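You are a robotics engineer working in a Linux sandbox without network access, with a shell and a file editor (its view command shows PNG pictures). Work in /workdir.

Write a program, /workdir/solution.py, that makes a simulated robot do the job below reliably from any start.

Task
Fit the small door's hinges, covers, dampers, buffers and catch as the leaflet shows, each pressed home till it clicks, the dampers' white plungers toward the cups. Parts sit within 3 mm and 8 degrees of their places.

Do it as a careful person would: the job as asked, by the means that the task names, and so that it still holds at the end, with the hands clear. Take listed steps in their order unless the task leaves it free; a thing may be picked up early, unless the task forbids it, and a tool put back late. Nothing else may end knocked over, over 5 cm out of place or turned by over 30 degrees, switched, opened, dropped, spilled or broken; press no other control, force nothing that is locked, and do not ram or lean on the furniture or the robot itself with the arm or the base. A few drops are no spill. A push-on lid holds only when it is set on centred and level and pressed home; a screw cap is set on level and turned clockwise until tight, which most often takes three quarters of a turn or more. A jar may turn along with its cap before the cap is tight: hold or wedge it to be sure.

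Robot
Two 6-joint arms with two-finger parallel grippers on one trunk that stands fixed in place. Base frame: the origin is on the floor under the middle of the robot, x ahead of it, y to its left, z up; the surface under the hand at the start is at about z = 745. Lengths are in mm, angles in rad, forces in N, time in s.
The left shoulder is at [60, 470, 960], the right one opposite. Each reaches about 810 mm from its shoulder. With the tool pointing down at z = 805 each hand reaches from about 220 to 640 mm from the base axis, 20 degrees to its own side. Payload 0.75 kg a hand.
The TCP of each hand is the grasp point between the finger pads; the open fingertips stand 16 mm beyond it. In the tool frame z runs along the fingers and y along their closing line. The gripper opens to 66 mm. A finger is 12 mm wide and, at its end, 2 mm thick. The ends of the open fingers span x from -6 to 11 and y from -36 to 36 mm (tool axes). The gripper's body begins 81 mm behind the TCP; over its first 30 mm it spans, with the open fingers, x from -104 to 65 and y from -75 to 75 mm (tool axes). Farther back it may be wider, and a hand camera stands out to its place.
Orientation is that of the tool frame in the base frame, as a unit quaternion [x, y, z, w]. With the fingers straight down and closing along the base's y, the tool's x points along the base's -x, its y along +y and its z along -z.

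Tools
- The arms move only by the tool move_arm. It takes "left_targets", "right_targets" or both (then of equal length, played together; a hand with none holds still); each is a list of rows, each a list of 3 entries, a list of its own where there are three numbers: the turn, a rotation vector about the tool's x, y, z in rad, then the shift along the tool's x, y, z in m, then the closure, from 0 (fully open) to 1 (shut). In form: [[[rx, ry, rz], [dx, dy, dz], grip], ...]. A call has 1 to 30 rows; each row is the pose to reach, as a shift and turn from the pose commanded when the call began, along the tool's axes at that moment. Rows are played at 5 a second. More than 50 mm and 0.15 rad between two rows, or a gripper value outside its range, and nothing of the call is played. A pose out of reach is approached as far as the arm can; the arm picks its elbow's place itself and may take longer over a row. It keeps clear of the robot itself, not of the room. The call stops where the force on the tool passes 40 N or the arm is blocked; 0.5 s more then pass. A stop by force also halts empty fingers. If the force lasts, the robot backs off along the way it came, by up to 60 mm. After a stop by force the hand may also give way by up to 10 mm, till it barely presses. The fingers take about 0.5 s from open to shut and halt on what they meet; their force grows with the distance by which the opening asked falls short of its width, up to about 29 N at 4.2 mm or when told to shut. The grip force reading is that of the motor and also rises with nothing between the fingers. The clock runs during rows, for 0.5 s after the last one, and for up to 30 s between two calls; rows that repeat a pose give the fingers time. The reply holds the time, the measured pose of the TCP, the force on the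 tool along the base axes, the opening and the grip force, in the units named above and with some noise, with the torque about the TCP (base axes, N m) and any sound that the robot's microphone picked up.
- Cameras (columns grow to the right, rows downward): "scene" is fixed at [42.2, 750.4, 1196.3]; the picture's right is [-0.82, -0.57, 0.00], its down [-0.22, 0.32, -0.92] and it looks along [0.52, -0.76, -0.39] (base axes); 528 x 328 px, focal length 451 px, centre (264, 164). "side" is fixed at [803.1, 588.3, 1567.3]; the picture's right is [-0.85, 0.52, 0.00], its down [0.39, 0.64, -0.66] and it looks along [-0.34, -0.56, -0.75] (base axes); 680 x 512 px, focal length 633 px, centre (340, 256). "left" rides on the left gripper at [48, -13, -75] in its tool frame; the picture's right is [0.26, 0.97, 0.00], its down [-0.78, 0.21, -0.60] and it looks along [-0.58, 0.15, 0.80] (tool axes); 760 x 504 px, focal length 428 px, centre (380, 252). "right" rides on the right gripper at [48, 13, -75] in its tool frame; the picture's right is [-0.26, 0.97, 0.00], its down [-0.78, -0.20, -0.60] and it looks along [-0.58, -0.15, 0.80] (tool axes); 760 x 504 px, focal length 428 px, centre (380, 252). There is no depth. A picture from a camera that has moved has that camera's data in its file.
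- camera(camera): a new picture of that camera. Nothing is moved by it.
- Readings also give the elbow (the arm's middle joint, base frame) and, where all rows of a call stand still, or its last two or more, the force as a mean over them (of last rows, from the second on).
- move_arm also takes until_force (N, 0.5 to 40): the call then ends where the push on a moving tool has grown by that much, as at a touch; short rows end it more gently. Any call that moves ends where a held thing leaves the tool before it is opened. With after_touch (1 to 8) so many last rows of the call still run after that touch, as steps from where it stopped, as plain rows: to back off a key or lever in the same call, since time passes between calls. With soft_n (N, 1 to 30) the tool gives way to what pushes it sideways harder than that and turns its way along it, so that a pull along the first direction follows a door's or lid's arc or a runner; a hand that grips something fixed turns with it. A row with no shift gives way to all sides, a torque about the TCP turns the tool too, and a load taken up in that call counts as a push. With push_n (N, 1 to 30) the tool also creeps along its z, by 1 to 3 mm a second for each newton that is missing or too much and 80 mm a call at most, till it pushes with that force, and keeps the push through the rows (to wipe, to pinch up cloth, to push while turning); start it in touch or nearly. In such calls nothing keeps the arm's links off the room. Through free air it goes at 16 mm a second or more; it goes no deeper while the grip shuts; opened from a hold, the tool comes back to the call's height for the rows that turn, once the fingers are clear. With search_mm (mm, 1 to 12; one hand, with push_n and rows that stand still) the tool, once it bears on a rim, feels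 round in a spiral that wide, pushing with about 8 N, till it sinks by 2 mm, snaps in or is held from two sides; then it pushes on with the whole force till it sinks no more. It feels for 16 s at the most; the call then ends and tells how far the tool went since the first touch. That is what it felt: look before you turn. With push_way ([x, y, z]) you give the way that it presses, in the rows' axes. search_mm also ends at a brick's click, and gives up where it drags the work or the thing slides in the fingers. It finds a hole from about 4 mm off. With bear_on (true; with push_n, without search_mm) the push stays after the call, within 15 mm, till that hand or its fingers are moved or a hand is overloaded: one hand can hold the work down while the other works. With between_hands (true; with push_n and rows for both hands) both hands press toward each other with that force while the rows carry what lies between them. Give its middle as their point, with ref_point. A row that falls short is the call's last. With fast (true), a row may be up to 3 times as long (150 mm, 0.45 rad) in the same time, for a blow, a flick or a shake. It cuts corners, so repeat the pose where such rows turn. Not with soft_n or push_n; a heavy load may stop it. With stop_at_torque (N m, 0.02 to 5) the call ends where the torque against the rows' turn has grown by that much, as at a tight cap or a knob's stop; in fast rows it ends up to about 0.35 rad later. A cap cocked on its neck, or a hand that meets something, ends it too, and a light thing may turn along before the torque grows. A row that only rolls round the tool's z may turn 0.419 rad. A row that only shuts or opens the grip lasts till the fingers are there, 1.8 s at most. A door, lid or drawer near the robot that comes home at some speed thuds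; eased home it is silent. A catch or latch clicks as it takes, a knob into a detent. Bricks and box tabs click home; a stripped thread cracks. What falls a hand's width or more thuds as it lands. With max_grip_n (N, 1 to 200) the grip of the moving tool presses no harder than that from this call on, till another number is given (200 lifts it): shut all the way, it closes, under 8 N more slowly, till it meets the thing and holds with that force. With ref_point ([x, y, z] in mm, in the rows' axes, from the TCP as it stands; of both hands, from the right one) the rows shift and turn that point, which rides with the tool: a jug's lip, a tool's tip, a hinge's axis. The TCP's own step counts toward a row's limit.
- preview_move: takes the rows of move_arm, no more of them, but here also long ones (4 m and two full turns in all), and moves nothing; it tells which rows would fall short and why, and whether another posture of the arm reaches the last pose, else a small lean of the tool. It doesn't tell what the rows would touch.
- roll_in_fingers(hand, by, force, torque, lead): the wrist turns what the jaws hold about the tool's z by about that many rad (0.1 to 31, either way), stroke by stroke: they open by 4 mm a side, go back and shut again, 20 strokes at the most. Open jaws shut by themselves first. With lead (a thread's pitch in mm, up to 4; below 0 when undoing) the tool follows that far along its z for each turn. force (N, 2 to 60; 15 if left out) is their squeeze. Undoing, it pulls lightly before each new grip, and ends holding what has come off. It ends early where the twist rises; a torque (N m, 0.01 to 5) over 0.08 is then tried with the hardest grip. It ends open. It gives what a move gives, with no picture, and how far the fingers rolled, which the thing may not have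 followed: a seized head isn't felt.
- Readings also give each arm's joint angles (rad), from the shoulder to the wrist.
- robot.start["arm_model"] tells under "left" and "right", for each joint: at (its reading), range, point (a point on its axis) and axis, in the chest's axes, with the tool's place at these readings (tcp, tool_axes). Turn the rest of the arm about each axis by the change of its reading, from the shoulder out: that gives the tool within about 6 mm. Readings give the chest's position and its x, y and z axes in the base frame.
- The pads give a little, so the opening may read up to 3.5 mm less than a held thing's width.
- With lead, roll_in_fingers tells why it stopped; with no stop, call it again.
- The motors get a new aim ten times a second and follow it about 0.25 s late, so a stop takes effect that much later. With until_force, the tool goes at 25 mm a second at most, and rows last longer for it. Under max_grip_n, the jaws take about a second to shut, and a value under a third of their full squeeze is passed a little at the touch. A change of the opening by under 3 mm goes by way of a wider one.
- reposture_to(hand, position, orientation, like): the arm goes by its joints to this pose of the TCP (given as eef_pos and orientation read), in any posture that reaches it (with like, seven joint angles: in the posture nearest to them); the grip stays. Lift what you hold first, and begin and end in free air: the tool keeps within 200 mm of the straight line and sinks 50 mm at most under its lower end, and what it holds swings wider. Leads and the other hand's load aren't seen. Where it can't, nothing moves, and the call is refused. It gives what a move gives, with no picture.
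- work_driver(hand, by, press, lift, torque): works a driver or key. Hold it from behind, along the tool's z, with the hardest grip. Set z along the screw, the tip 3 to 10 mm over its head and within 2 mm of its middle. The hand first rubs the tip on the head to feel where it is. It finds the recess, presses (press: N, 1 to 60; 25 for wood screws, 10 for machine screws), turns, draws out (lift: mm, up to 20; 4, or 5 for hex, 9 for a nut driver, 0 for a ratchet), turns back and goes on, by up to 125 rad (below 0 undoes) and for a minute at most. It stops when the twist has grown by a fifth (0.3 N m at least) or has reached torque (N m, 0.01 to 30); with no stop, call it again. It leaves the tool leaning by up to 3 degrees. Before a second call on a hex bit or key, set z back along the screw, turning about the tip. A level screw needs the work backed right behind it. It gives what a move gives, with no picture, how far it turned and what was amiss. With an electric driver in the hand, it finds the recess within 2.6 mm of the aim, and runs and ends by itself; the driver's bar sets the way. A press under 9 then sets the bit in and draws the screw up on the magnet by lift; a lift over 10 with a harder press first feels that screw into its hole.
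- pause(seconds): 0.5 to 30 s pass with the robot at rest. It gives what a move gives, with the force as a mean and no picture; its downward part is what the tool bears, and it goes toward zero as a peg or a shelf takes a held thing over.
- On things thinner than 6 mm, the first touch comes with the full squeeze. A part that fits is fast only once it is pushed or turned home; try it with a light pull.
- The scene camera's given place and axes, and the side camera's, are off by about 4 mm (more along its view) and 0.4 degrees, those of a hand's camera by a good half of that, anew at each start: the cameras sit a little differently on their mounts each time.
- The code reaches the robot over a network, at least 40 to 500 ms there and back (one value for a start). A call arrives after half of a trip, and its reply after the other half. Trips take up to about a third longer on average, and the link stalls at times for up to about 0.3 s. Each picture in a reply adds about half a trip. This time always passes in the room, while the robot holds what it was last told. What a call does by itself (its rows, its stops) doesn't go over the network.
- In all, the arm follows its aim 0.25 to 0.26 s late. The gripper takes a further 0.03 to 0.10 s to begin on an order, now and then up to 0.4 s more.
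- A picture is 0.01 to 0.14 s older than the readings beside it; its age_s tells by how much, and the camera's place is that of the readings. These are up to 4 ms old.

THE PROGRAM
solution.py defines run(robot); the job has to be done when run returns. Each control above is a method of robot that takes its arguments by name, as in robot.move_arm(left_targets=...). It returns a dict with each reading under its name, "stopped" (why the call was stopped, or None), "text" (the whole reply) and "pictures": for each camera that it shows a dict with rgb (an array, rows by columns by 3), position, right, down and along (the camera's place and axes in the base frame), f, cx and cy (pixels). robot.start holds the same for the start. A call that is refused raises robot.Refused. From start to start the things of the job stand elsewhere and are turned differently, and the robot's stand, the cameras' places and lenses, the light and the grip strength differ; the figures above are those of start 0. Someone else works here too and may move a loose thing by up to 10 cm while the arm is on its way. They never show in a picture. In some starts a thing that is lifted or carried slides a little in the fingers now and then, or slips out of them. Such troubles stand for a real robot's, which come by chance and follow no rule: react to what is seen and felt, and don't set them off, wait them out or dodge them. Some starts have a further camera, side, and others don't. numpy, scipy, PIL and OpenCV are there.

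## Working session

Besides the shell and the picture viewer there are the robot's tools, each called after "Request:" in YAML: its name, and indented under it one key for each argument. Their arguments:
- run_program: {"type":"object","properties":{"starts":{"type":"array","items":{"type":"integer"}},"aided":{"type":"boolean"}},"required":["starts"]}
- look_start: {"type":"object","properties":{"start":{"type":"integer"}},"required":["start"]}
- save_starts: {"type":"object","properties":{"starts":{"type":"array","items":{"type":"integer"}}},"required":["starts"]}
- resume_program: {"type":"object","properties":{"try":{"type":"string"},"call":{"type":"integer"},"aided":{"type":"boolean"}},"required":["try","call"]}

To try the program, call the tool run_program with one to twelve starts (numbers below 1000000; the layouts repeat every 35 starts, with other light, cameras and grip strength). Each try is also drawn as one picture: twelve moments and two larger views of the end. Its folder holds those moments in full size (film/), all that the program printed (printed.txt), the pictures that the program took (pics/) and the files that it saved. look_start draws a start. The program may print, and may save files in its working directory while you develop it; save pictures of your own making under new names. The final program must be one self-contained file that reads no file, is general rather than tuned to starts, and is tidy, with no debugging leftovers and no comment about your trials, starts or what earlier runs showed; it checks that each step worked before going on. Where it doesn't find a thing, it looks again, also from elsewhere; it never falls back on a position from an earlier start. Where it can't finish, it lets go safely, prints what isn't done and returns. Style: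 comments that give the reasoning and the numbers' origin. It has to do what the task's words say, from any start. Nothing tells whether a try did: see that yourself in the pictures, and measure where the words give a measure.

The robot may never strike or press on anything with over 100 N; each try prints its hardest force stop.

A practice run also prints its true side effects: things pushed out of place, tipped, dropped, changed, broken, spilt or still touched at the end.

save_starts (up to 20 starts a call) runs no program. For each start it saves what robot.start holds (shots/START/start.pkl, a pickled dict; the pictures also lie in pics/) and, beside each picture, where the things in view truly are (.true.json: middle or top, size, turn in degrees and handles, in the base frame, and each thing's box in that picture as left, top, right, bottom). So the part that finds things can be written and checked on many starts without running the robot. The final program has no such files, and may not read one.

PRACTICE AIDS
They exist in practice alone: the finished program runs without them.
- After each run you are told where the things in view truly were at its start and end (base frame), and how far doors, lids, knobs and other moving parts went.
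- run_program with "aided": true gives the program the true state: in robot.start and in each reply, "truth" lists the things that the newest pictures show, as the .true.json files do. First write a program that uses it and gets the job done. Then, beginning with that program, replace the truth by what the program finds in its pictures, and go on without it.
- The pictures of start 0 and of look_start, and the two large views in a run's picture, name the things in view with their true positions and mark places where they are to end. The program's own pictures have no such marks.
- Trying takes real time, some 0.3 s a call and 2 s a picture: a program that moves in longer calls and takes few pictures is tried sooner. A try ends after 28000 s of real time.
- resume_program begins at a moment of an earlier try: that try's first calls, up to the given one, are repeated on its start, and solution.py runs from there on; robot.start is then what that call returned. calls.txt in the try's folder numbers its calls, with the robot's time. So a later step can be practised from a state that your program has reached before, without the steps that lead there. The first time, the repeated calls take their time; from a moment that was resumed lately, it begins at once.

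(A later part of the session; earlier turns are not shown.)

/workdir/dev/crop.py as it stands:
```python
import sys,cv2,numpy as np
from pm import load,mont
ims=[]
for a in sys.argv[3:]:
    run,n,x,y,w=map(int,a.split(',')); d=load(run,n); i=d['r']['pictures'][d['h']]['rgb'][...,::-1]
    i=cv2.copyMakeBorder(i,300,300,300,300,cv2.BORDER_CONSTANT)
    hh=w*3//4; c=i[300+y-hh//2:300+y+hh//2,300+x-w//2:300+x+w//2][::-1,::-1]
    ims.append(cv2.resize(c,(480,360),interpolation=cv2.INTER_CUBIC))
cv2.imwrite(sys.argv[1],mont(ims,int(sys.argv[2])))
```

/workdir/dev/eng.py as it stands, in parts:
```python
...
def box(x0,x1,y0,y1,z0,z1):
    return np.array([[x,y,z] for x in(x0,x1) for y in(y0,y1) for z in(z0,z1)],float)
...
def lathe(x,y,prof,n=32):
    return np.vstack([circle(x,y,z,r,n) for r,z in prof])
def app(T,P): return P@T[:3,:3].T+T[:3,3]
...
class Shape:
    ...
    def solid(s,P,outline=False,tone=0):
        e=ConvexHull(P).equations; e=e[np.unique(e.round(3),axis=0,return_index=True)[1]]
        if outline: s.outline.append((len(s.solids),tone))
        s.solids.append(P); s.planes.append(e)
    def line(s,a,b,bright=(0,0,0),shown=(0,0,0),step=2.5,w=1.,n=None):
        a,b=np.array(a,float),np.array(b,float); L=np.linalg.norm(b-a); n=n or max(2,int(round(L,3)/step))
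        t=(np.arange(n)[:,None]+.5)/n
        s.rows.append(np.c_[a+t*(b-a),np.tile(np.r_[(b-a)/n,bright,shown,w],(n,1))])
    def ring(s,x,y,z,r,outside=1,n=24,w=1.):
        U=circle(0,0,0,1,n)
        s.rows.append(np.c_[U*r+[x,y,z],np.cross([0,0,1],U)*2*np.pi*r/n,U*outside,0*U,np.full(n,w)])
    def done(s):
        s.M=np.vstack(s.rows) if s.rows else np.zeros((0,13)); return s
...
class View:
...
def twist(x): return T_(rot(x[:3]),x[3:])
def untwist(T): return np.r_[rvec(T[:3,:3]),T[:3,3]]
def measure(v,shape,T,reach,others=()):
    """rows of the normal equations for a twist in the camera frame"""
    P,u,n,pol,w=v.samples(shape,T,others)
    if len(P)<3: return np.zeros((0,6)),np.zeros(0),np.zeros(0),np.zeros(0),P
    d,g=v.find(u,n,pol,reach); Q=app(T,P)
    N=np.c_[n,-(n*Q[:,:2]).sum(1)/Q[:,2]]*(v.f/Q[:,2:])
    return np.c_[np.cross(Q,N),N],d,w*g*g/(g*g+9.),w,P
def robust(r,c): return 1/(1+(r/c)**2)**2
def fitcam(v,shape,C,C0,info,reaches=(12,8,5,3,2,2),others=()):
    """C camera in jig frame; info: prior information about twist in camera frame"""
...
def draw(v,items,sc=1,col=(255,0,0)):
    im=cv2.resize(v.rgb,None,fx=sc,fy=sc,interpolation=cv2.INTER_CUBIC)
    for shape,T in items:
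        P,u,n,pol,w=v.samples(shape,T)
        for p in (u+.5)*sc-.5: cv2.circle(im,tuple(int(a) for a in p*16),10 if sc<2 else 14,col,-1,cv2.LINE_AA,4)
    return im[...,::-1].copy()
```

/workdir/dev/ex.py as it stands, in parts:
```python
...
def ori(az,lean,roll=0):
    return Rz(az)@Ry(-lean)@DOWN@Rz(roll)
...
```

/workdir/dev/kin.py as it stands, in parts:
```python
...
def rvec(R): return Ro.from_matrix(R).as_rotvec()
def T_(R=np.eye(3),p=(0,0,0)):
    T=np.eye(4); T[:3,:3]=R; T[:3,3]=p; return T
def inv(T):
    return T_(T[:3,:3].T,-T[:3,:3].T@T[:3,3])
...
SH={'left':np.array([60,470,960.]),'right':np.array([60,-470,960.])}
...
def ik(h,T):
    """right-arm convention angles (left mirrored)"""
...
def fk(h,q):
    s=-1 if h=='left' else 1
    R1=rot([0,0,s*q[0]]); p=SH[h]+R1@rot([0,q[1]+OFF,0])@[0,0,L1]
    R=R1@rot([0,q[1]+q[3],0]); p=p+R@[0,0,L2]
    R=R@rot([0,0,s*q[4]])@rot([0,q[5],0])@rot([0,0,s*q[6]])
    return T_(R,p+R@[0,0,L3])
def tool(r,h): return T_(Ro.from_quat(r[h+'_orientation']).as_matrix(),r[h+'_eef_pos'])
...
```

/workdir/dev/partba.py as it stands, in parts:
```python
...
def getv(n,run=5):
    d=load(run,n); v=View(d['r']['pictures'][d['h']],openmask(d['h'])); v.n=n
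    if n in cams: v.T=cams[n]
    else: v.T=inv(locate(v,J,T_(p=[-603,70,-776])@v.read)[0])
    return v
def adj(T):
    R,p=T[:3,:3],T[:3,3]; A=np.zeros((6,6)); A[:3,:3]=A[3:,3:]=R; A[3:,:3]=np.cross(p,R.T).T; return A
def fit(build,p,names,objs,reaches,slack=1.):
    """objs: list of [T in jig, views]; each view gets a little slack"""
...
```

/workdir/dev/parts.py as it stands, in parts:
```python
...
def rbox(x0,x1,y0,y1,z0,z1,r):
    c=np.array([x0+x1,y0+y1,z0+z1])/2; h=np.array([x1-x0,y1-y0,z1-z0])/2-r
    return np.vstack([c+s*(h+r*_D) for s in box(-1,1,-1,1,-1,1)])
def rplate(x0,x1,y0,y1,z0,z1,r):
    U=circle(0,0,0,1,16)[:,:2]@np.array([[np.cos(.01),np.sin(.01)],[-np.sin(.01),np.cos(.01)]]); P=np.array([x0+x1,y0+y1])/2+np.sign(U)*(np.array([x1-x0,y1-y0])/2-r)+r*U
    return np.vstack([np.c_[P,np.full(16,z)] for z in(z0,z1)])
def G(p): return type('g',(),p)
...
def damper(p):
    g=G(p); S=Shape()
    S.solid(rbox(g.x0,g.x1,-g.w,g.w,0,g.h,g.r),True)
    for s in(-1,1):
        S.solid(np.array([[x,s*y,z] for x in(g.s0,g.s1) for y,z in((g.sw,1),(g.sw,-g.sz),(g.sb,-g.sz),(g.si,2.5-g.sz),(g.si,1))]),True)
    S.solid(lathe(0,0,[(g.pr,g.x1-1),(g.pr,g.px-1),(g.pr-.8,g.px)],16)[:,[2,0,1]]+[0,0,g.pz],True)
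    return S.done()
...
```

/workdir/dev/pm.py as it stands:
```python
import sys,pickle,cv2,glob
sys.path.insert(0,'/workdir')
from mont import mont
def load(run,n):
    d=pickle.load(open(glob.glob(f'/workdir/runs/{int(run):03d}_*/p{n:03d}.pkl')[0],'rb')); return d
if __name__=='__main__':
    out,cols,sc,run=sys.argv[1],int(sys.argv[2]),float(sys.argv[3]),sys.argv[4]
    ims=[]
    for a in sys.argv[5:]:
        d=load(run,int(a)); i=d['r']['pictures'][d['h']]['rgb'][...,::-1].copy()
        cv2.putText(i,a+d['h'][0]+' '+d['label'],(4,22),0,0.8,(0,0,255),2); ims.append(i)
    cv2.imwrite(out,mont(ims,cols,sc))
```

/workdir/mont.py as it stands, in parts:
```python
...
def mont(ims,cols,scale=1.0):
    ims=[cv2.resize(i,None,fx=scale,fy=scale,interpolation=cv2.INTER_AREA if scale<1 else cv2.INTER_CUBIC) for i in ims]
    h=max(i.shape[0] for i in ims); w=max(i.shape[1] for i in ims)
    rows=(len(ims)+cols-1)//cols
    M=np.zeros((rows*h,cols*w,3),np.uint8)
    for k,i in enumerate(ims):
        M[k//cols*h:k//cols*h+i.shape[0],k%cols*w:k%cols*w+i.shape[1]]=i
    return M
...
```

View /workdir/v/a.png

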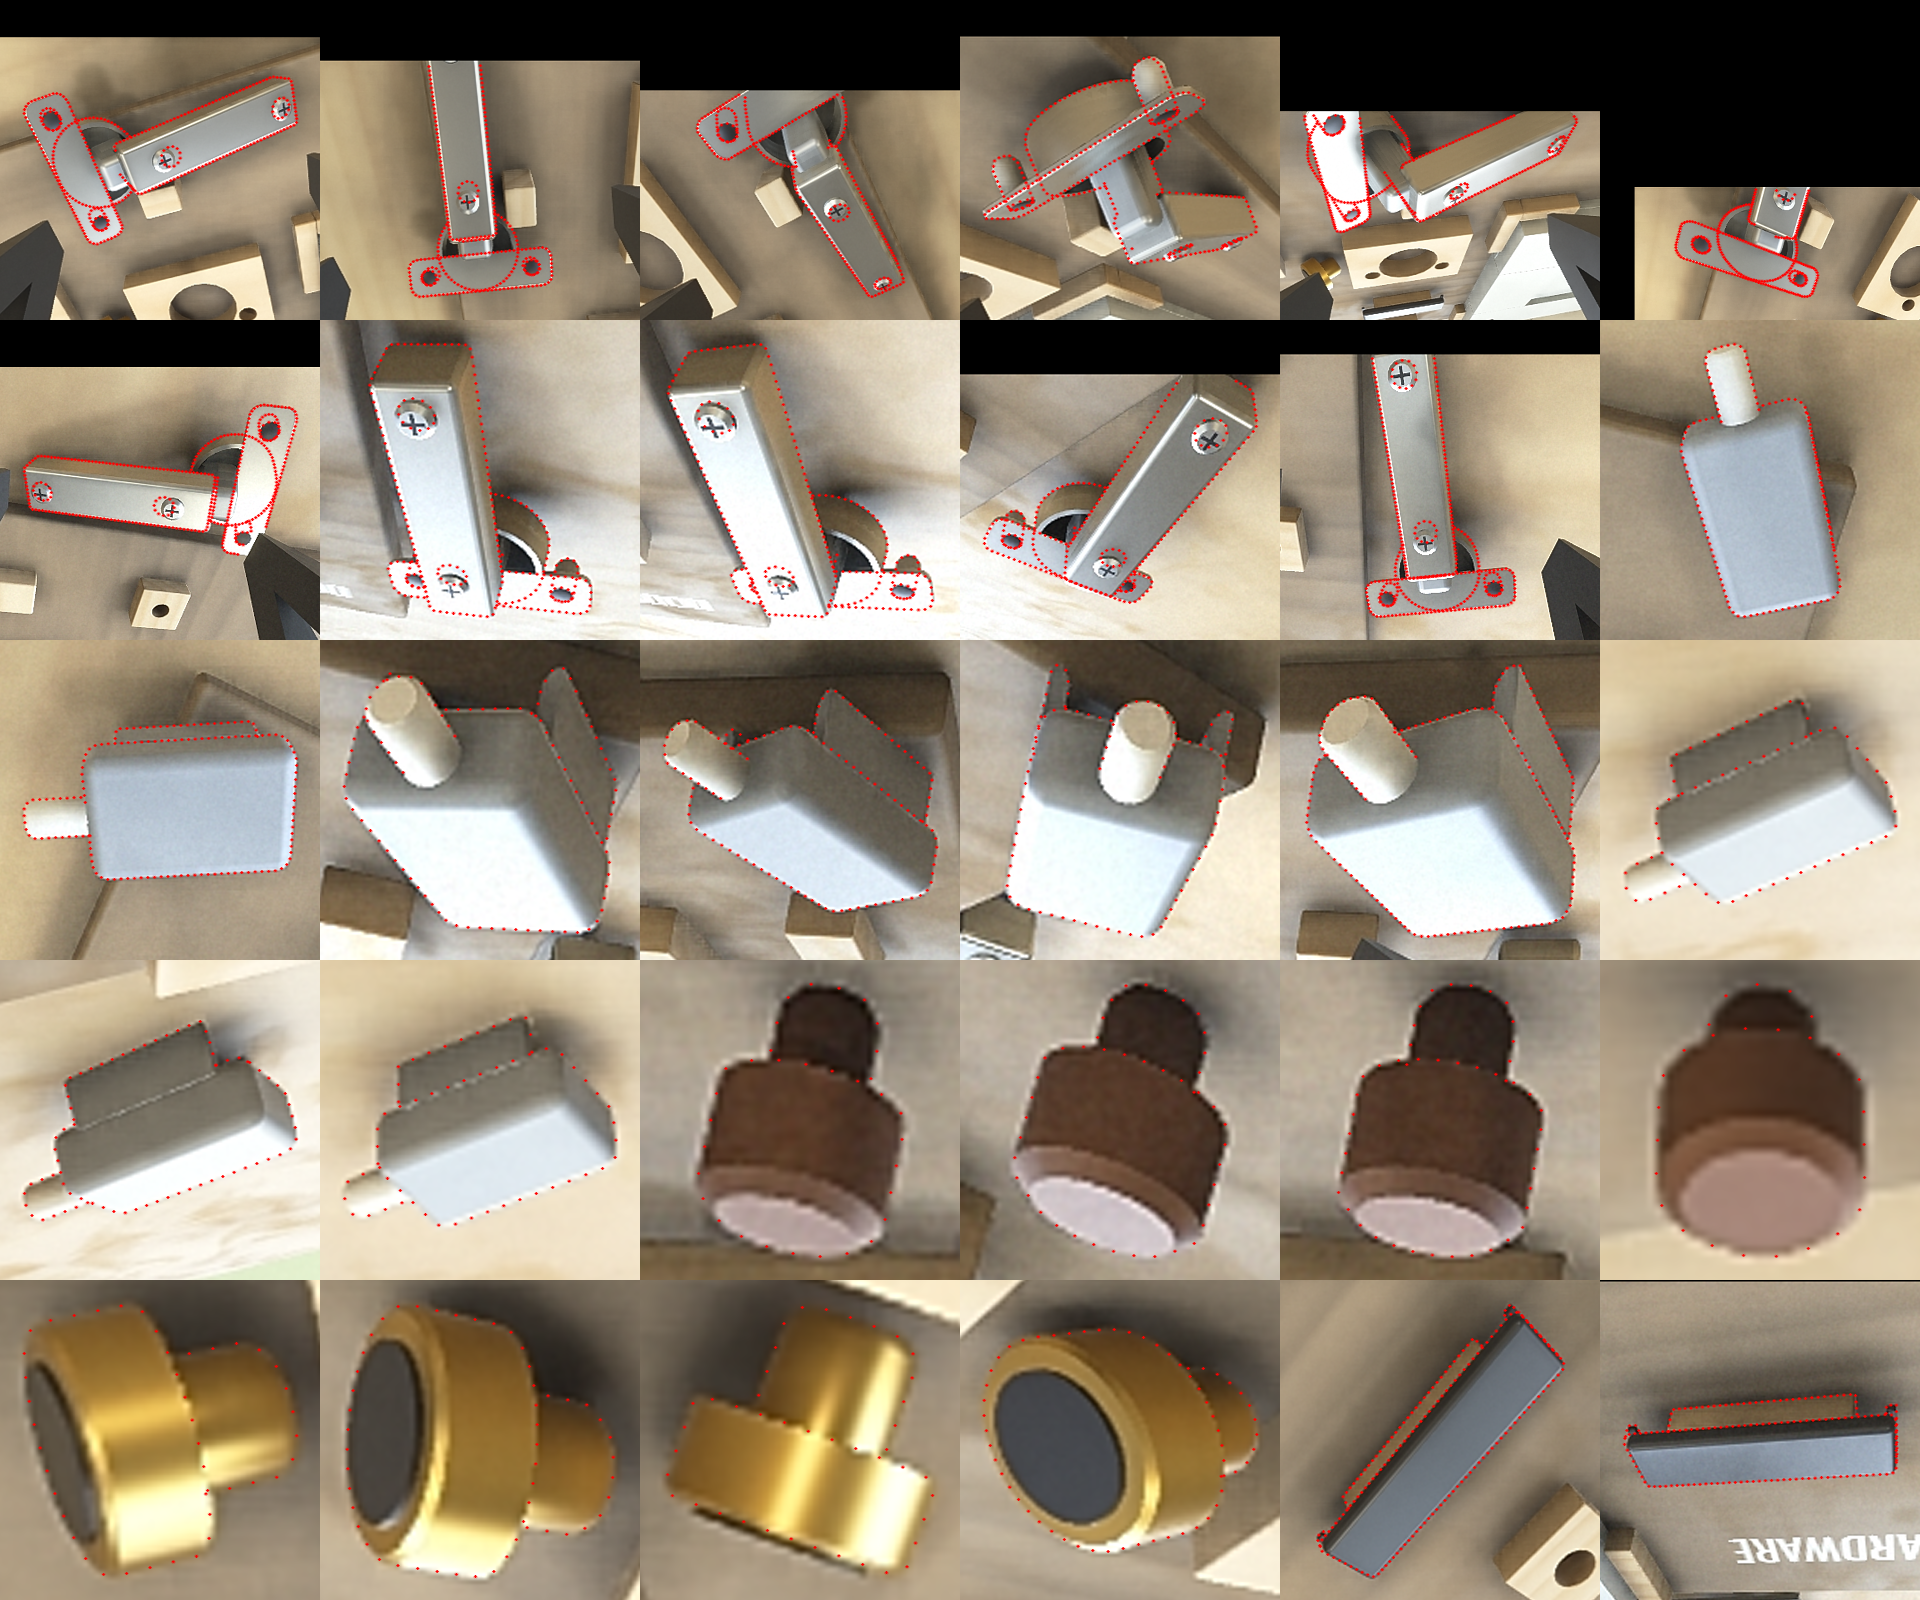

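```bash
cd /workdir
cd dev; python3 - <<'E'
from partba import *
import parts
def hinge(p):
    g=G(p); S=Shape()
    S.solid(lathe(0,0,[(g.cr-.8,-g.cz),(g.cr,1.5-g.cz),(g.cr,0)]),True)
    S.solid(rplate(g.f0,g.f1,-g.fw,g.fw,0,g.ft,g.fr),True)
    for s in(-1,1):
        S.solid(lathe(9.5,22.5*s,[(g.dr-1,-g.dz),(g.dr,2-g.dz),(g.dr,0)],16),True); S.ring(9.5,22.5*s,g.ft,g.hr,n=10)
    S.solid(rbox(g.a0,g.a1,-g.aw,g.aw,g.az0,g.az1,1.5),True)
    S.solid(box(-10,-3,-6,6,-5,21))
    for x in(g.s0,g.s1): S.solid(lathe(x,0,[(g.sr,g.az1),(g.sr,g.az1+.6),(g.sr-1.2,g.sz)],16),True)
    return S.done()
p=dict(cr=17.26,cz=11.4,f0=1.2,f1=17.7,fw=31,ft=1.6,fr=4.5,dr=3.6,dz=10.5,hr=3.2,a0=-77.6,a1=-7,aw=8.9,az0=12,az1=25.8,s0=-70,s1=-21,sr=4.4,sz=27.6)
V=lambda *a:[getv(n) for n in a]
objs=[[T_(Rz(-89.25)@Ry(-20.93),[-159.12,-264.71,-.71])@T_(p=[0,0,-1.5]),V(12,13,14,17,18,6)],[T_(Rz(13.25)@Ry(-20.9),[2.23,390.35,-12.74])@T_(p=[0,0,-1.5]),V(33,35,36,37,32)]]
p,i=fit(hinge,p,[k for k in p if k not in('az0',)],objs,(3,3,3,3,3,2,2,2,2,2,2))
for (T,_),z in zip(objs,(-19,-31)): print([round(app(T,s)[:,2].min()-z,2) for s in hinge(p).solids], app(T,np.array([[-30,0,8.3]]))+[603,-70,776])
ims=[]
for n in(54,56,58,60):
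    im=load(5,n)['r']['pictures']['left']['rgb'][...,::-1]; im=(255*(im/255.)**.6).astype('u1').copy()
    for x in range(0,760,50): cv2.line(im,(x,0),(x,6),(0,0,255)); cv2.putText(im,str(x),(x,18),0,.35,(0,0,255))
    for y in range(0,504,50): cv2.line(im,(0,y),(6,y),(0,0,255)); cv2.putText(im,str(y),(8,y),0,.35,(0,0,255))
    ims.append(im)
cv2.imwrite('../v/a.png',mont(ims,2))
E
```

```text
hinge 0.75 {'cr': 17.31, 'cz': 11.56, 'f0': 1.11, 'f1': 17.55, 'fw': 31.02, 'ft': 1.49, 'fr': 4.57, 'dr': 3.9, 'dz': 10.37, 'hr': 3.26, 'a0': -77.81, 'a1': -6.85, 'aw': 8.84, 'az1': 25.74, 's0': -70.47, 's1': -20.52, 'sr': 4.15, 'sz': 27.7}
   [-159.16 -265.17   -1.85] [-89.27 -20.96   0.1 ]
   [  2.96 390.5  -14.23] [ 13.26 -21.06  -0.33]
[np.float64(0.45), np.float64(17.51), np.float64(9.79), np.float64(9.86), np.float64(0.95), np.float64(8.89), np.float64(14.49), np.float64(32.36)] [[ 443.43 -304.19  771.17]]
[np.float64(0.04), np.float64(17.13), np.float64(9.58), np.float64(9.34), np.float64(0.4), np.float64(8.47), np.float64(13.96), np.float64(31.92)] [[575.8  313.44 758.73]]
```

View /workdir/v/a.png

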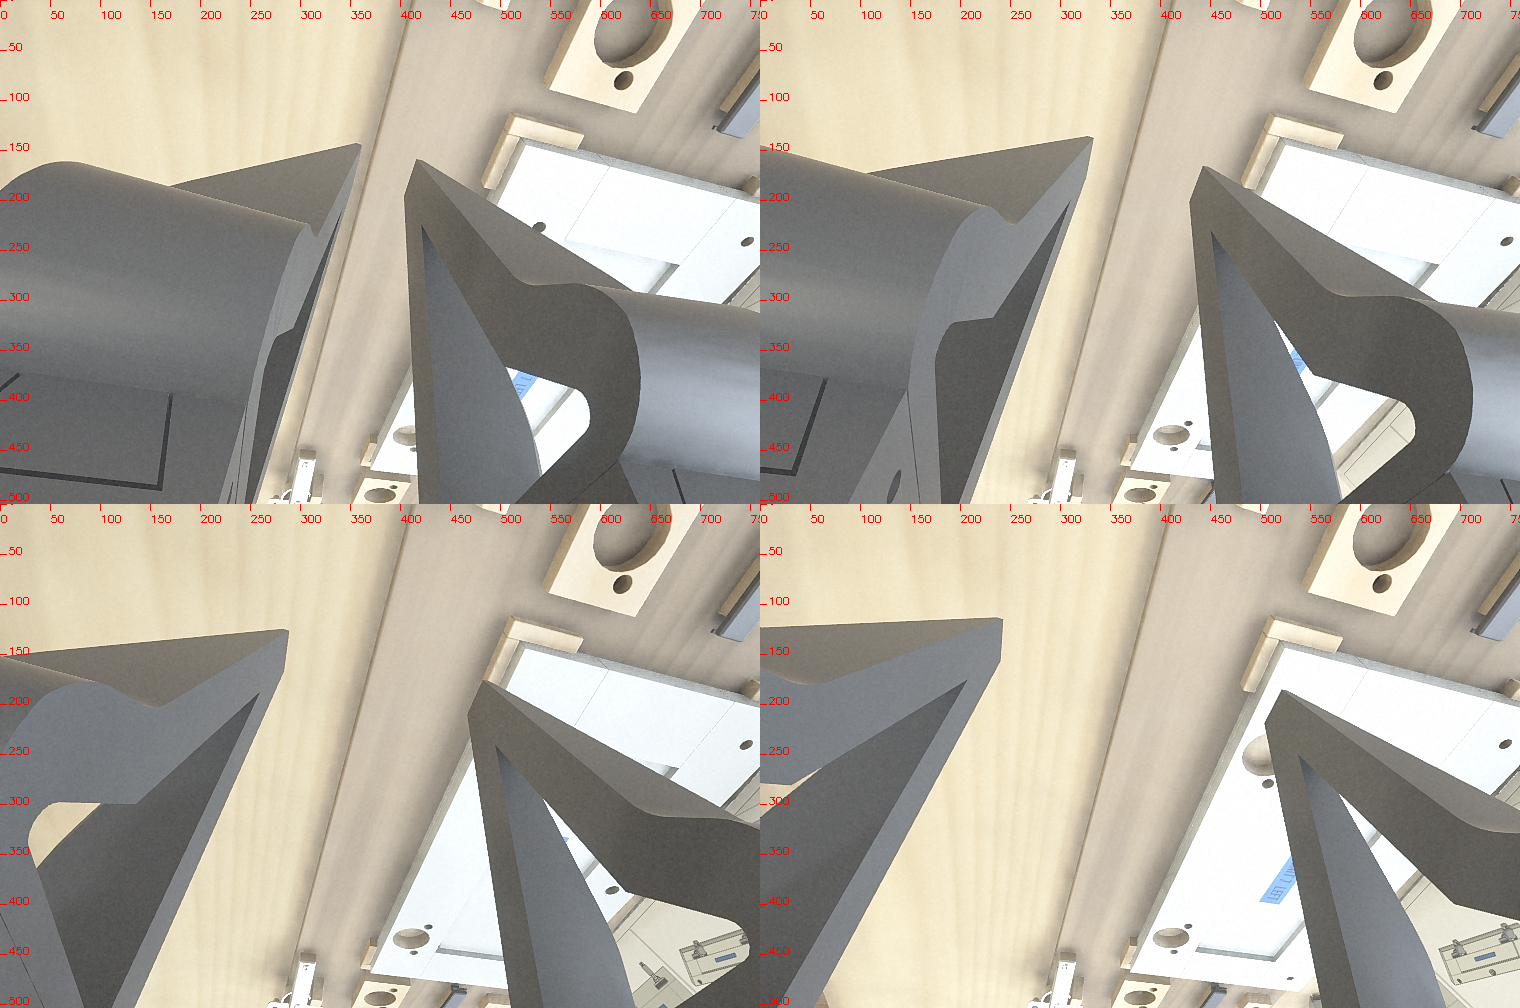

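```bash
cd /workdir
cd dev; cat > fing.py <<'E'
from partba import *
from scipy.optimize import least_squares
op=[13,26.1,46.1,66.1]
pts=dict(A=([(361,145),(333,138),(289,127),(243,115)],[(416,159),(443,166),(484,177),(523,186)]),
B=([None,(327,178),(284,168),(240,156)],[(404,197),(429,203),(468,211),(505,219)]),
C=([None,(310,199),(259,188),(206,176)],[(421,224),(451,231),(496,241),(539,251)]),
D=([(316,236),(256,224),(160,203),(60,181)],[(530,285),(580,297),(660,313),(740,329)]),
E=([(294,328),(234,318),(136,299),(33,280)],[(510,367),(553,375),(625,388),(695,400)]),
K=([(305,223),(228,206),(85,177),None],[(575,284),(635,296),None,None]))
def res(x):
    T=inv(T_(p=[0,x[0],0])@CAM['left']); r=[]
    for i,(k,LR) in enumerate(pts.items()):
        for s,L in zip((-1,1),LR):
            for o,u in zip(op,L):
                if u: 
                    p=x[1+3*i:4+3*i]; Q=app(T,np.array([p[0],s*(p[1]+o/2),p[2]])); r+=list((428.5*Q[:2]/Q[2]+[379.5,251.5]-u)*(.1 if k=='K' else 1))
    return np.array(r)
s=least_squares(res,np.r_[0,np.tile([5,0,-10.],6)]); print(s.x[0],s.x[1:].reshape(-1,3),np.abs(s.fun).max())
E
python3 fing.py; python3 crop.py ../v/a.png 3 5,50,420,200,400 5,52,400,180,400 5,61,400,180,440
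```

```text
-0.24934202308415587 [[  8.82   0.35  18.33]
 [ -0.86   0.    17.39]
 [  2.26   2.33   0.84]
 [ 21.25   5.54 -38.27]
 [ 10.75   6.66 -41.56]
 [ 25.37   8.08 -42.26]] 12.276313966641737
```

View /workdir/v/a.png

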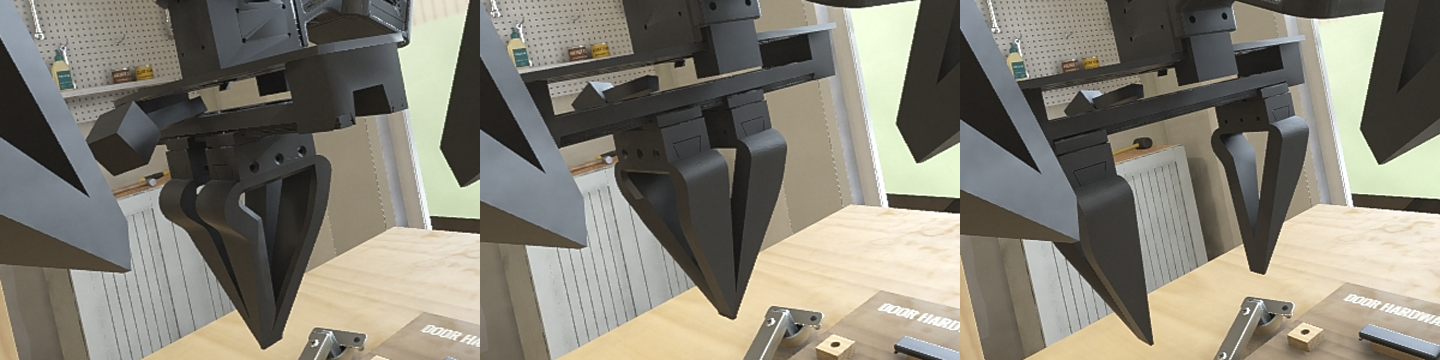

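```bash
cd /workdir/dev; cat > fing2.py <<'E'
from partba import *
FP=dict(xa=8.8,xb=-1,z=17.8,y0=.2,sl=.1,xd=20.5,xf=-14,t=1.5,yg=24,xc=2.3,zc=.8,xe=9.8,xh=-7.5)
def finger(p,op):
    g=G(p); S=Shape()
    for s in(-1,1):
        I=lambda x,z,d=0:np.array([x,s*(op/2+g.y0+g.sl*.1*(g.z-z)+d),z])
        A,B,D,F=I(g.xa,g.z),I(g.xb,g.z),I(g.xd,-35),I(g.xf,-35); A2,B2=I(g.xa,g.z,g.t),I(g.xb,g.z,g.t); D2,F2=I(g.xd,-35,g.yg-5),I(g.xf,-35,g.yg-5)
        S.solid(np.array([A,B,D,F,A2,B2,D2,F2]))
        S.solid(np.array([[18.5+10*np.cos(a),s*(op/2+y),-50+10*np.sin(a)] for a in np.arange(12)*np.pi/6 for y in(7,28)]))
        S.line(A,B,[0,0,1],n=10); S.line(B,F,[-1,0,0],[0,-s,0],n=30); S.line(A2,D2,[0,s,0],n=30); S.line(A,A2,[0,0,1],n=2)
        S.line(A,D,n=20,shown=[0,-s,0],w=.5); C=I(g.xc,g.zc); S.line(C,I(g.xe,-35),n=16,shown=[0,-s,0],w=.5); S.line(C,I(g.xh,-35),n=16,shown=[0,-s,0],w=.5)
    return S.done()
FP['sl']=1.
if __name__=='__main__':
    V=[(View(load(5,n)['r']['pictures']['left']),o) for n,o in((54,13.2),(56,26.3),(58,46.2),(60,66.1))]
    p=dict(FP); names=list(p); K=len(names); T=inv(CAM['left'])
    for reach in(10,10,10,8,8,6,6,4,4,3,3,2,2,2):
        H=np.diag([.1]*K+[1e7]*3+[1e4,1,1e4]); b=np.zeros(K+6); tot=np.zeros(2)
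        for v,o in V:
            S=finger(p,o); Jc,d,w,w0,P=measure(v,S,T,reach); i=cKDTree(S.M[:,:3]).query(P)[1]; N=Jc[:,3:]@T[:3,:3]
            A=np.c_[np.array([((finger({**p,k:p[k]+.01},o).M[i,:3]-P)*N).sum(1)*100 for k in names]).T,Jc@adj(T)]
            W=w*robust(d,max(.5*reach,1)); H+=(A.T*W)@A; b+=(A.T*W)@d; tot+=[(w*np.exp(-.5*(d/.8)**2)).sum(),w.sum()]
        x=np.linalg.solve(H,b); T=T@twist(x[K:])
        for k,a in zip(names,x): p[k]+=a
    print(tot[0]/tot[1],{k:round(float(p[k]),2) for k in names},untwist(CAM['left']@T))
    ims=[draw(v,[(finger(p,o),T)]) for v,o in (V[0],V[2])]
    X={'left':[],'right':[]}
    for s in range(35):
        d=pickle.load(open(f'/workdir/shots/{s}/start.pkl','rb'))
        for h in X:
            v=View(d['pictures'][h]); S=finger(p,d[h+'_opening']); info=np.diag([1/np.radians(.25)**2]*3+[.2]*3); best=None
            for o in box(-2,2,-2,2,-2,2):
                r=fitcam(v,S,T_(p=o)@CAM[h],CAM[h],info,(15,15,10,6,4,2,2))
                if best is None or r[1]>best[1]: best=r
            C=best[0]; X[h].append(np.r_[np.degrees(rvec(C[:3,:3]@CAM[h][:3,:3].T)),C[:3,3]-CAM[h][:3,3],best[2],(inv(tool(d,h))@v.read)[:3,3]-CAM[h][:3,3]])
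    for h in X: X[h]=np.array(X[h]); print(h,X[h].mean(0),X[h].std(0),X[h][:,6].min(),sep='\n'); print([round(np.corrcoef(X[h][:,3+i],X[h][:,7+i])[0,1],2) for i in range(3)])
    print(X['left'][:6])
    cv2.imwrite('../v/a.png',mont(ims,2))
E
time python3 fing2.py
```

```text
0.9080835847186419 {'xa': 9.59, 'xb': -0.41, 'z': 16.81, 'y0': -0.26, 'sl': 1.0, 'xd': 19.85, 'xf': -18.8, 't': 1.83, 'yg': 25.04, 'xc': 3.49, 'zc': -0.78, 'xe': 10.27, 'xh': -8.77} [-0.   -0.   -0.   -0.   -0.22  0.  ]
left
[ 0.01 -0.1   0.01  0.56  0.53  2.08  0.84  0.13  0.27  0.32]
[0.1  0.11 0.11 1.53 1.14 2.25 0.02 0.63 0.83 0.16]
0.8003090402360075
[np.float64(0.07), np.float64(-0.07), np.float64(-0.28)]
right
[-0.02 -0.11  0.04  1.34 -0.15  1.98  0.84 -0.27  0.37 -0.32]
[0.12 0.1  0.09 1.87 1.48 2.27 0.07 0.9  0.77 0.24]
0.4770948508791863
[np.float64(-0.05), np.float64(-0.02), np.float64(-0.19)]
[[ 0.07  0.01  0.05 -0.01  0.36 -0.06  0.89  1.2  -0.8   0.38]
 [-0.02 -0.08 -0.06 -0.68  0.7   3.54  0.84  0.33  1.    0.19]
 [-0.06 -0.26  0.07  1.91  0.01 -0.92  0.84  0.97 -0.7   0.73]
 [-0.1  -0.2  -0.04 -1.67 -0.88  6.13  0.83  0.3   1.    0.09]
 [ 0.02 -0.04 -0.06 -0.81  0.05 -0.26  0.85  0.23  0.66  0.11]
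 [ 0.17 -0.12 -0.18  2.42  0.22  3.11  0.82  0.9   0.45  0.16]]
real	0m8.588s
user	0m8.469s
sys	0m0.180s
```

```bash
cd /workdir
cd dev; cat > dq.py <<'E'
from fing2 import *
p=dict(xa=8.59,xb=-1.41,z=14.81,y0=-.26,sl=1,xd=18.85,xf=-19.8,t=1.83,yg=25.04,xc=2.49,zc=-2.78,xe=9.27,xh=-9.77)
p={'xa': 9.59, 'xb': -0.41, 'z': 16.81, 'y0': -0.26, 'sl': 1.0, 'xd': 19.85, 'xf': -18.8, 't': 1.83, 'yg': 25.04, 'xc': 3.49, 'zc': -0.78, 'xe': 10.27, 'xh': -8.77}
d=pickle.load(open(f'/workdir/shots/0/start.pkl','rb')); M={};M0={}
for h in SH:
    v=View(d['pictures'][h]); M[h]=T_(p=[-1,0,-2])@fitcam(v,finger(p,66.1),CAM[h],CAM[h],np.diag([1/np.radians(.25)**2]*3+[.2]*3),(15,15,10,6,4,2,2))[0]
    M0[h]=inv(fk(h,d['arm_model'][h]['at']))@v.read; print(M[h][:3,3],M0[h][:3,3])
O=T_(p=[603,-70,776]); 
for n in sorted(cams):
    v=getv(n); h=load(5,n)['h']; C,good,fr,H=fitcam(v,J,inv(v.T),inv(v.T),np.eye(6)*1e-3,(2,2))
    if good<120: continue
    Tr=v.read@inv(M0[h]); Tt=O@C@inv(M[h]); a,b=ik(h,Tr),ik(h,Tt)
    if b is None: continue
    k=[0,1,3,4,5,6]
    print(n,h[0],np.degrees(a[0][k]).round(0),'dq',np.degrees((b[0]-a[0]+np.pi)%(2*np.pi)-np.pi)[k],'tool',(inv(Tr)@Tt)[:3,3].round(1),np.degrees(rvec((inv(Tr)@Tt)[:3,:3])).round(1))
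E
python3 dq.py
```

```text
[ 46.65 -12.22 -77.14] [ 48.93 -13.22 -74.99]
[ 48.49  13.71 -76.99] [ 49.15  12.71 -75.95]
1 r [41. 37. 39. -2. 95. 11.] dq [-1.14  1.27 -2.42  1.62  2.75  0.08] tool [ 1.7 -5.7  0. ] [-1.1  1.9  1. ]
2 r [32. 31. 82. -0. 59.  2.] dq [-1.06  0.63 -1.19  1.64  2.19 -0.03] tool [ 1.9 -4.5 -0. ] [-1.2  1.7  1.8]
3 r [22. 25. 68.  1. 90. 11.] dq [-1.    0.87 -1.28  1.51  2.03  0.14] tool [ 1.2 -3.2  0.2] [-1.2  1.9  1.1]
4 r [19. 29. 82.  1. 69.  9.] dq [-0.91  0.86 -1.46  1.49  2.27  0.19] tool [ 0.8 -2.8 -0.1] [-1.1  1.9  1.6]
5 r [ 21.  13. 118.  -9.  26. -21.] dq [-1.12  0.74 -1.1   2.25  1.92 -0.66] tool [ 4.3 -4.   2.5] [-1.1  1.4  2.4]
6 r [ 24.  13. 116. -11.  28.  73.] dq [-0.94  0.8  -1.21  2.29  1.97 -0.57] tool [-3.2 -3.4  2.6] [1.4 1.2 2.3]
7 r [14. 31. 83. -0. 46.  4.] dq [-0.82  0.88 -1.46  1.68  2.19  0.16] tool [ 1.1 -3.6  1.9] [-0.8  1.7  2.1]
8 r [17. 34. 83. -2. 42. 49.] dq [-0.71  1.   -1.89  1.72  2.64  0.25] tool [-1.6 -2.5  1.8] [0.7 1.9 2.2]
11 r [34. 35. 86. -6. 11.  7.] dq [-0.94  0.56 -1.1   3.15  2.11 -1.27] tool [ 3.1 -8.4  2.5] [0.2 1.6 2.4]
12 r [ 24.  21. 102.  -0.  56.  24.] dq [-0.93  0.75 -1.24  1.47  2.19  0.14] tool [ 0.1 -2.7 -0.1] [-0.4  2.1  1.9]
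13 r [ 24.  21. 100.   0.  57. 104.] dq [-0.85  0.92 -1.51  1.55  2.16  0.12] tool [-1.5  0.7  0. ] [1.8 0.9 1.8]
14 r [ 23.  21. 102.   0.  57. -57.] dq [-1.15  0.7  -1.18  1.46  2.03 -0.08] tool [ 3.8 -1.5 -0.2] [-2.  -0.2  1.8]
17 r [  -4.   16.  128.   63.   44. -125.] dq [-0.68  0.86 -1.25  0.95  1.85  1.1 ] tool [-3.8 -5.1 -0.8] [-0.4 -1.7  2. ]
18 r [  22.    8.  140.  174.    5. -172.] dq [-1.1   0.65 -0.93 -4.49  1.25  6.09] tool [-8.6 -5.2  2.9] [ 0.  -1.5  2.5]
19 r [15. 25. 97. -5. 47. 17.] dq [-0.81  0.84 -1.41  1.55 -0.93  0.19] tool [-10.2  -0.2   1.5] [-1.3 -1.1  2.1]
20 r [15. 25. 97. -5. 47. 10.] dq [-0.81  0.83 -1.4   1.58 -0.93  0.28] tool [-10.1  -1.3   1.4] [-1.2 -1.3  2.2]
23 r [ 13.  37.  96. -62.   1.  64.] dq [  -0.61    0.7    -0.64 -161.92   -1.21  163.45] tool [-2.1 -1.2  3.8] [-1.  -0.7  2.5]
25 r [32. 26. 81. -5. 56. 14.] dq [-1.07  0.67 -1.07  1.73 -1.29 -0.06] tool [-9.4 -3.   1.7] [-1.4 -1.3  2. ]
26 l [44. 37. 72. -4. 52. 11.] dq [ 0.45 -0.4   0.91 -0.86 -1.32  0.33] tool [-0.2 -2.5 -0.2] [-0.3 -0.9  0.7]
27 l [33. 36. 45. -0. 99. 13.] dq [ 0.5  -1.08  2.11 -0.8  -2.    0.3 ] tool [ 0.1 -1.8  1. ] [-0.6 -1.1  0.1]
28 l [34. 33. 80. -1. 59. 10.] dq [ 0.44 -0.46  1.01 -0.82 -1.41  0.31] tool [ 0.2 -1.6  0.4] [-0.5 -1.   0.6]
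29 l [ 36.  24. 100.  -8.  33.  67.] dq [ 0.5  -0.28  0.59 -0.82 -1.22  0.34] tool [ 2.3 -2.8 -0.7] [ 0.8 -0.6  0.8]
30 l [29. 36. 84. -4. 30.  7.] dq [ 0.43 -0.37  0.86 -1.09 -1.26  0.53] tool [ 0.  -2.8 -0.8] [-0.2 -0.8  0.8]
33 l [ 17.  36.  83.  -1.  53. -72.] dq [ 0.29 -0.6   1.24 -1.1  -1.62  0.38] tool [ 0.4 -0.3 -0. ] [-1.2  0.5  0.6]
38 l [ 29.  24. 102.  -0.  54.  28.] dq [ 0.46 -0.46  0.95 -0.69 -1.44  0.23] tool [ 0.8 -1.2  0.6] [-0.  -1.1  0.7]
39 l [ 29.  24. 101.  -0.  55. -51.] dq [ 0.43 -0.46  0.94 -1.05 -1.38  0.49] tool [ 0.  -0.4  0.6] [-1.2  0.1  0.6]
43 l [  31.   10.  147. -170.   23.  174.] dq [ 0.87 -0.38  0.7   0.79 -1.26 -0.89] tool [ 8.1 -4.6 -2.8] [0.4 1.6 0.8]
45 l [  37.   20.  134. -154.   20.  164.] dq [ 0.58 -0.26  0.66 -0.05 -1.18 -0.34] tool [ 8.1 -4.6 -2.5] [0.7 1.5 0.9]
46 l [40. 35. 60. -6. 65. 17.] dq [ 0.55 -0.4   0.86 -0.97 -1.24  0.48] tool [-0.4 -3.  -0.3] [-0.4 -1.   0.5]
```

```bash
cd /workdir
cat > dev/ex2.py <<'E'
from ex import *
K6=[0,1,3,4,5,6]
class Ex2:
    def __init__(s,robot):
        s.robot=robot; s.r=robot.start; s.g={h:0. for h in SH}; s.n=0; s.log=[]
        s.cmd={h:T_(np.array(s.r['arm_model'][h]['tool_axes']).T,s.r[h+'_eef_pos']) for h in SH}
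        for h in SH: U,_,V=np.linalg.svd(s.cmd[h][:3,:3]); s.cmd[h][:3,:3]=U@V
    def q(s,h): return ik(h,tool(s.r,h))[0]
    def rows(s,h,Ts,g=None,label='',**kw):
        if g is not None: s.g[h]=g
        rows=[]
        for T in Ts:
            D=inv(s.cmd[h])@T; rows.append([list(rvec(D[:3,:3])),list(D[:3,3]/1000),s.g[h]])
        q0=s.q(h); s.r=s.robot.move_arm(**{h+'_targets':rows},**kw); s.cmd[h]=Ts[-1].copy()
        extra=[l for l in s.r['text'].split('\n') if not any(l.startswith(k) for k in s.robot.start if k!='stopped') and 'allow a turn' not in l]
        if extra: print('   >>',extra)
        s.log.append(dict(h=h,cmd=s.cmd[h],r=s.r,q0=q0,label=label)); pickle.dump(s.log,open('log.pkl','wb'))
        return s.r
    def goq(s,h,q,hold=1,**kw):
        q0=ik(h,s.cmd[h])[0]; n=1
        while True:
            Ts=[fk(h,q0+(q-q0)*i/n) for i in range(n+1)]
            if all(np.linalg.norm((inv(a)@b)[:3,3])<40 and np.linalg.norm(rvec((inv(a)@b)[:3,:3]))<.14 for a,b in zip(Ts,Ts[1:])): break
            n+=1
        return s.rows(h,Ts[1:]+[Ts[-1]]*hold,**kw)
    def go(s,h,T,**kw): return s.goq(h,ik(h,T)[0],**kw)
    def show(s,h,l=''):
        M=tool(s.r,h); print(l,'t',s.r['time_s'],M[:3,3],'e',M[:3,3]-s.cmd[h][:3,3],'dq',(1000*(s.q(h)-ik(h,s.cmd[h])[0])[K6]).round(0),'F',s.r[h+'_force'],s.r[h+'_wrist_torque'],s.r[h+'_opening'])
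    def pic(s,h,label='',of=None):
        r=s.robot.camera(camera=h); s.n+=1
        pickle.dump(dict(r=r,h=h,label=label,last=s.r),open(f'p{s.n:03d}.pkl','wb'))
        return r
E
cat > solution.py <<'E'
import sys; sys.path.insert(0,'/workdir/dev')
from ex2 import *
def run(robot):
    e=Ex2(robot); h='right'; rng=np.random.default_rng(0)
    T=T_(ori(20,20),[560,-260,850]); e.go(h,T); e.show(h,'arrive')
    for i in range(3): e.rows(h,[T]*3); e.show(h,'hold')
    q=ik(h,T)[0]
    for a in (.04,-.04,.02,-.02,.01,-.01,.005,0,0):
        e.goq(h,q+a*np.array([1,1,0,-1,1,1,1]),hold=2,label='step'); e.show(h,f'step {a}')
    for i in range(30):
        T=T_(ori(20,rng.uniform(0,30),rng.uniform(-60,60)),[rng.uniform(430,560),rng.uniform(-400,-200),rng.uniform(850,920)])
        if ik(h,T) is None or ik(h,T)[1]>595: continue
        e.go(h,T,hold=3,label='rand'); e.pic(h)
    T=T_(ori(0,10),[470,-200,800]); e.go(h,T,g=1,hold=4); e.show(h,'above'); e.pic(h)
    for z in (785,778,772,766,760,750,740,730,720,730,740,750,760,770,780,800):
        T=T_(ori(0,10),[470,-200,z]); e.go(h,T,hold=2,label='press'); e.show(h,f'z {z}')
        if z in(766,720): e.pic(h)
    T=T_(ori(0,10),[470,-200,760]); e.go(h,T,hold=0,until_force=5); e.show(h,'until'); print(e.r['stopped'])
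    for i in range(2): e.rows(h,[T]*2); e.show(h,'hold')
    e.rows(h,[T]*5,push_n=20); e.show(h,'push')
    for i in range(2): e.rows(h,[T]*2); e.show(h,'hold')
    T=T_(ori(0,10),[470,-200,800]); e.go(h,T,hold=2); e.show(h,'up')
    T=T_(ori(0,10),[470,-200,830]); e.r=robot.reposture_to(hand=h,position=list(T[:3,3]),orientation=list(Ro.from_matrix(T[:3,:3]).as_quat())); e.cmd[h]=T; e.show(h,'repost')
    print(robot.preview_move(right_targets=[[[0,0,0],[-.3,0,0],1]])['text'])
    print(robot.preview_move(right_targets=[[[0,0,0],[0,0,0],1]]))
E
```

```text
(no output)
```

Request:
run_program:
  starts: [0]

```text
start 0: the program ran to its end; ended at 128 s after 103 calls; force stops 1, the hardest at 40 N; side effects: none; picture: runs/006_start0/film.png
truly, at the start (base frame, mm): press-in hinge middle [576.0, 314.0, 759.0], turned -77.0 degrees; press-in hinge middle [444.0, -304.0, 770.0], turned -179.0 degrees; cup cover middle [620.0, 175.0, 768.0], turned -90.0 degrees; cup cover middle [620.0, -315.0, 768.0], turned -90.0 degrees; hinge damper middle [431.0, 267.0, 767.0], turned 117.0 degrees; hinge damper middle [777.0, -327.0, 755.0], turned -155.0 degrees; door buffer middle [463.0, 213.0, 766.0], turned -119.0 degrees; door buffer middle [689.0, -393.0, 766.0], turned 123.0 degrees; magnet catch middle [539.0, -366.0, 766.0], turned -172.0 degrees; door jig board middle [570.0, -70.0, 763.0], turned -90.0 degrees; small cabinet door middle [603.0, -70.0, 766.0], turned -90.0 degrees
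truly, at the end (base frame, mm): press-in hinge middle [576.0, 314.0, 759.0], turned -77.0 degrees; press-in hinge middle [444.0, -304.0, 770.0], turned -179.0 degrees; cup cover middle [620.0, 175.0, 768.0], turned -90.0 degrees; cup cover middle [620.0, -315.0, 768.0], turned -90.0 degrees; hinge damper middle [431.0, 267.0, 767.0], turned 117.0 degrees; hinge damper middle [777.0, -327.0, 755.0], turned -155.0 degrees; door buffer middle [463.0, 213.0, 766.0], turned -119.0 degrees; door buffer middle [689.0, -393.0, 766.0], turned 124.0 degrees; magnet catch middle [539.0, -366.0, 766.0], turned -171.0 degrees; door jig board middle [570.0, -70.0, 763.0], turned -90.0 degrees; small cabinet door middle [603.0, -70.0, 766.0], turned -90.0 degrees; door leaflet middle [838.0, -37.0, 878.0], turned -86.0 degrees
   6.  13.  -6.] F [1.2, 1.9, -2.2] [0.05, -0.05, 0.03] 0.0
   >> ['left_mean force: [-0.26, 0.13, 0.16]', 'right_mean force: [0.02, 0.07, -2.21]', 'stops so far: 1, the hardest at 40 N']
z 800 t 117.9 [ 473.1 -196.3  828.2] e [ 3.1  3.7 28.2] dq [  1. -61.   5.   6.  12.  -8.] F [0.7, -0.5, -2.8] [0.07, -0.09, -0.03] 0.0
   >> ['stops so far: 1, the hardest at 40 N']
until t 120.1 [ 481.6 -190.3  812.4] e [11.6  9.7 52.4] dq [   1. -105.   -4.   10.   24.  -13.] F [-1.4, -0.5, 1.3] [-0.06, 0.07, -0.06] 0.0
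None
   >> ['left_mean force: [-0.04, -0.15, -0.13]', 'right_mean force: [-0.12, -0.07, 1.1]', 'stops so far: 1, the hardest at 40 N']
hold t 121.0 [ 481.7 -190.3  812.2] e [11.7  9.7 52.2] dq [  -0. -105.   -4.   13.   22.  -16.] F [-0.1, -0.5, 1.6] [-0.04, 0.11, -0.04] 0.0
   >> ['left_mean force: [0.15, 0.09, -0.03]', 'right_mean force: [-0.63, -0.17, 1.17]', 'stops so far: 1, the hardest at 40 N']
hold t 122.0 [ 481.7 -190.4  812. ] e [11.7  9.6 52. ] dq [  -0. -104.   -3.   12.   21.  -16.] F [-0.2, -0.5, 0.9] [-0.06, 0.11, -0.02] 0.0
   >> ['left_mean force: [-0.19, -0.07, 0.08]', 'right_mean force: [-2.47, -1.96, 1.09]', 'stops so far: 1, the hardest at 40 N']
push t 123.6 [ 484.6 -190.2  779.8] e [14.6  9.8 19.8] dq [ -3. -29. -17.   2. -29.  -7.] F [-2.7, -2.9, 0.7] [-0.06, 0.05, -0.03] 0.0
   >> ['left_mean force: [-0.33, 0.13, 0.18]', 'right_mean force: [-2.86, -2.23, 1.18]', 'stops so far: 1, the hardest at 40 N']
hold t 124.5 [ 485.  -190.   779.8] e [15.  10.  19.8] dq [ -4. -28. -18.   5. -30. -10.] F [-3.8, -1.9, 1.2] [-0.02, 0.08, -0.03] 0.0
   >> ['left_mean force: [-0.05, 0.05, 0.19]', 'right_mean force: [-2.92, -1.91, 1.1]', 'stops so far: 1, the hardest at 40 N']
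hold t 125.5 [ 485.3 -189.8  780.2] e [15.3 10.2 20.2] dq [ -3. -29. -18.   2. -31.  -6.] F [-3.6, -2.0, 0.7] [-0.05, 0.11, 0.0] 0.0
   >> ['left_mean force: [-0.06, 0.29, 0.01]', 'right_mean force: [0.97, 0.83, -2.04]', 'stops so far: 1, the hardest at 40 N']
up t 126.8 [ 480.5 -194.5  800.6] e [10.5  5.5  0.6] dq [ -5.   8. -13.   1. -43.  -5.] F [1.2, 0.7, -1.7] [0.07, -0.1, 0.02] 0.0
repost t 127.7 [ 465.6 -205.5  806.4] e [ -4.4  -5.5 -23.6] dq [-5. 47.  3.  4. -5. -7.] F [1.6, 1.1, -1.8] [0.04, -0.1, 0.0] 0.0
right hand would fall short: row 1 (row 1: joint 2 at its end (1 is at the shoulder); short by 139.0 mm and 0.0 rad; no clear posture reaches the last pose from here)
{'stopped': None, 'text': 'every row is in reach', 'every row is in reach': '', 'pictures': {}}
```

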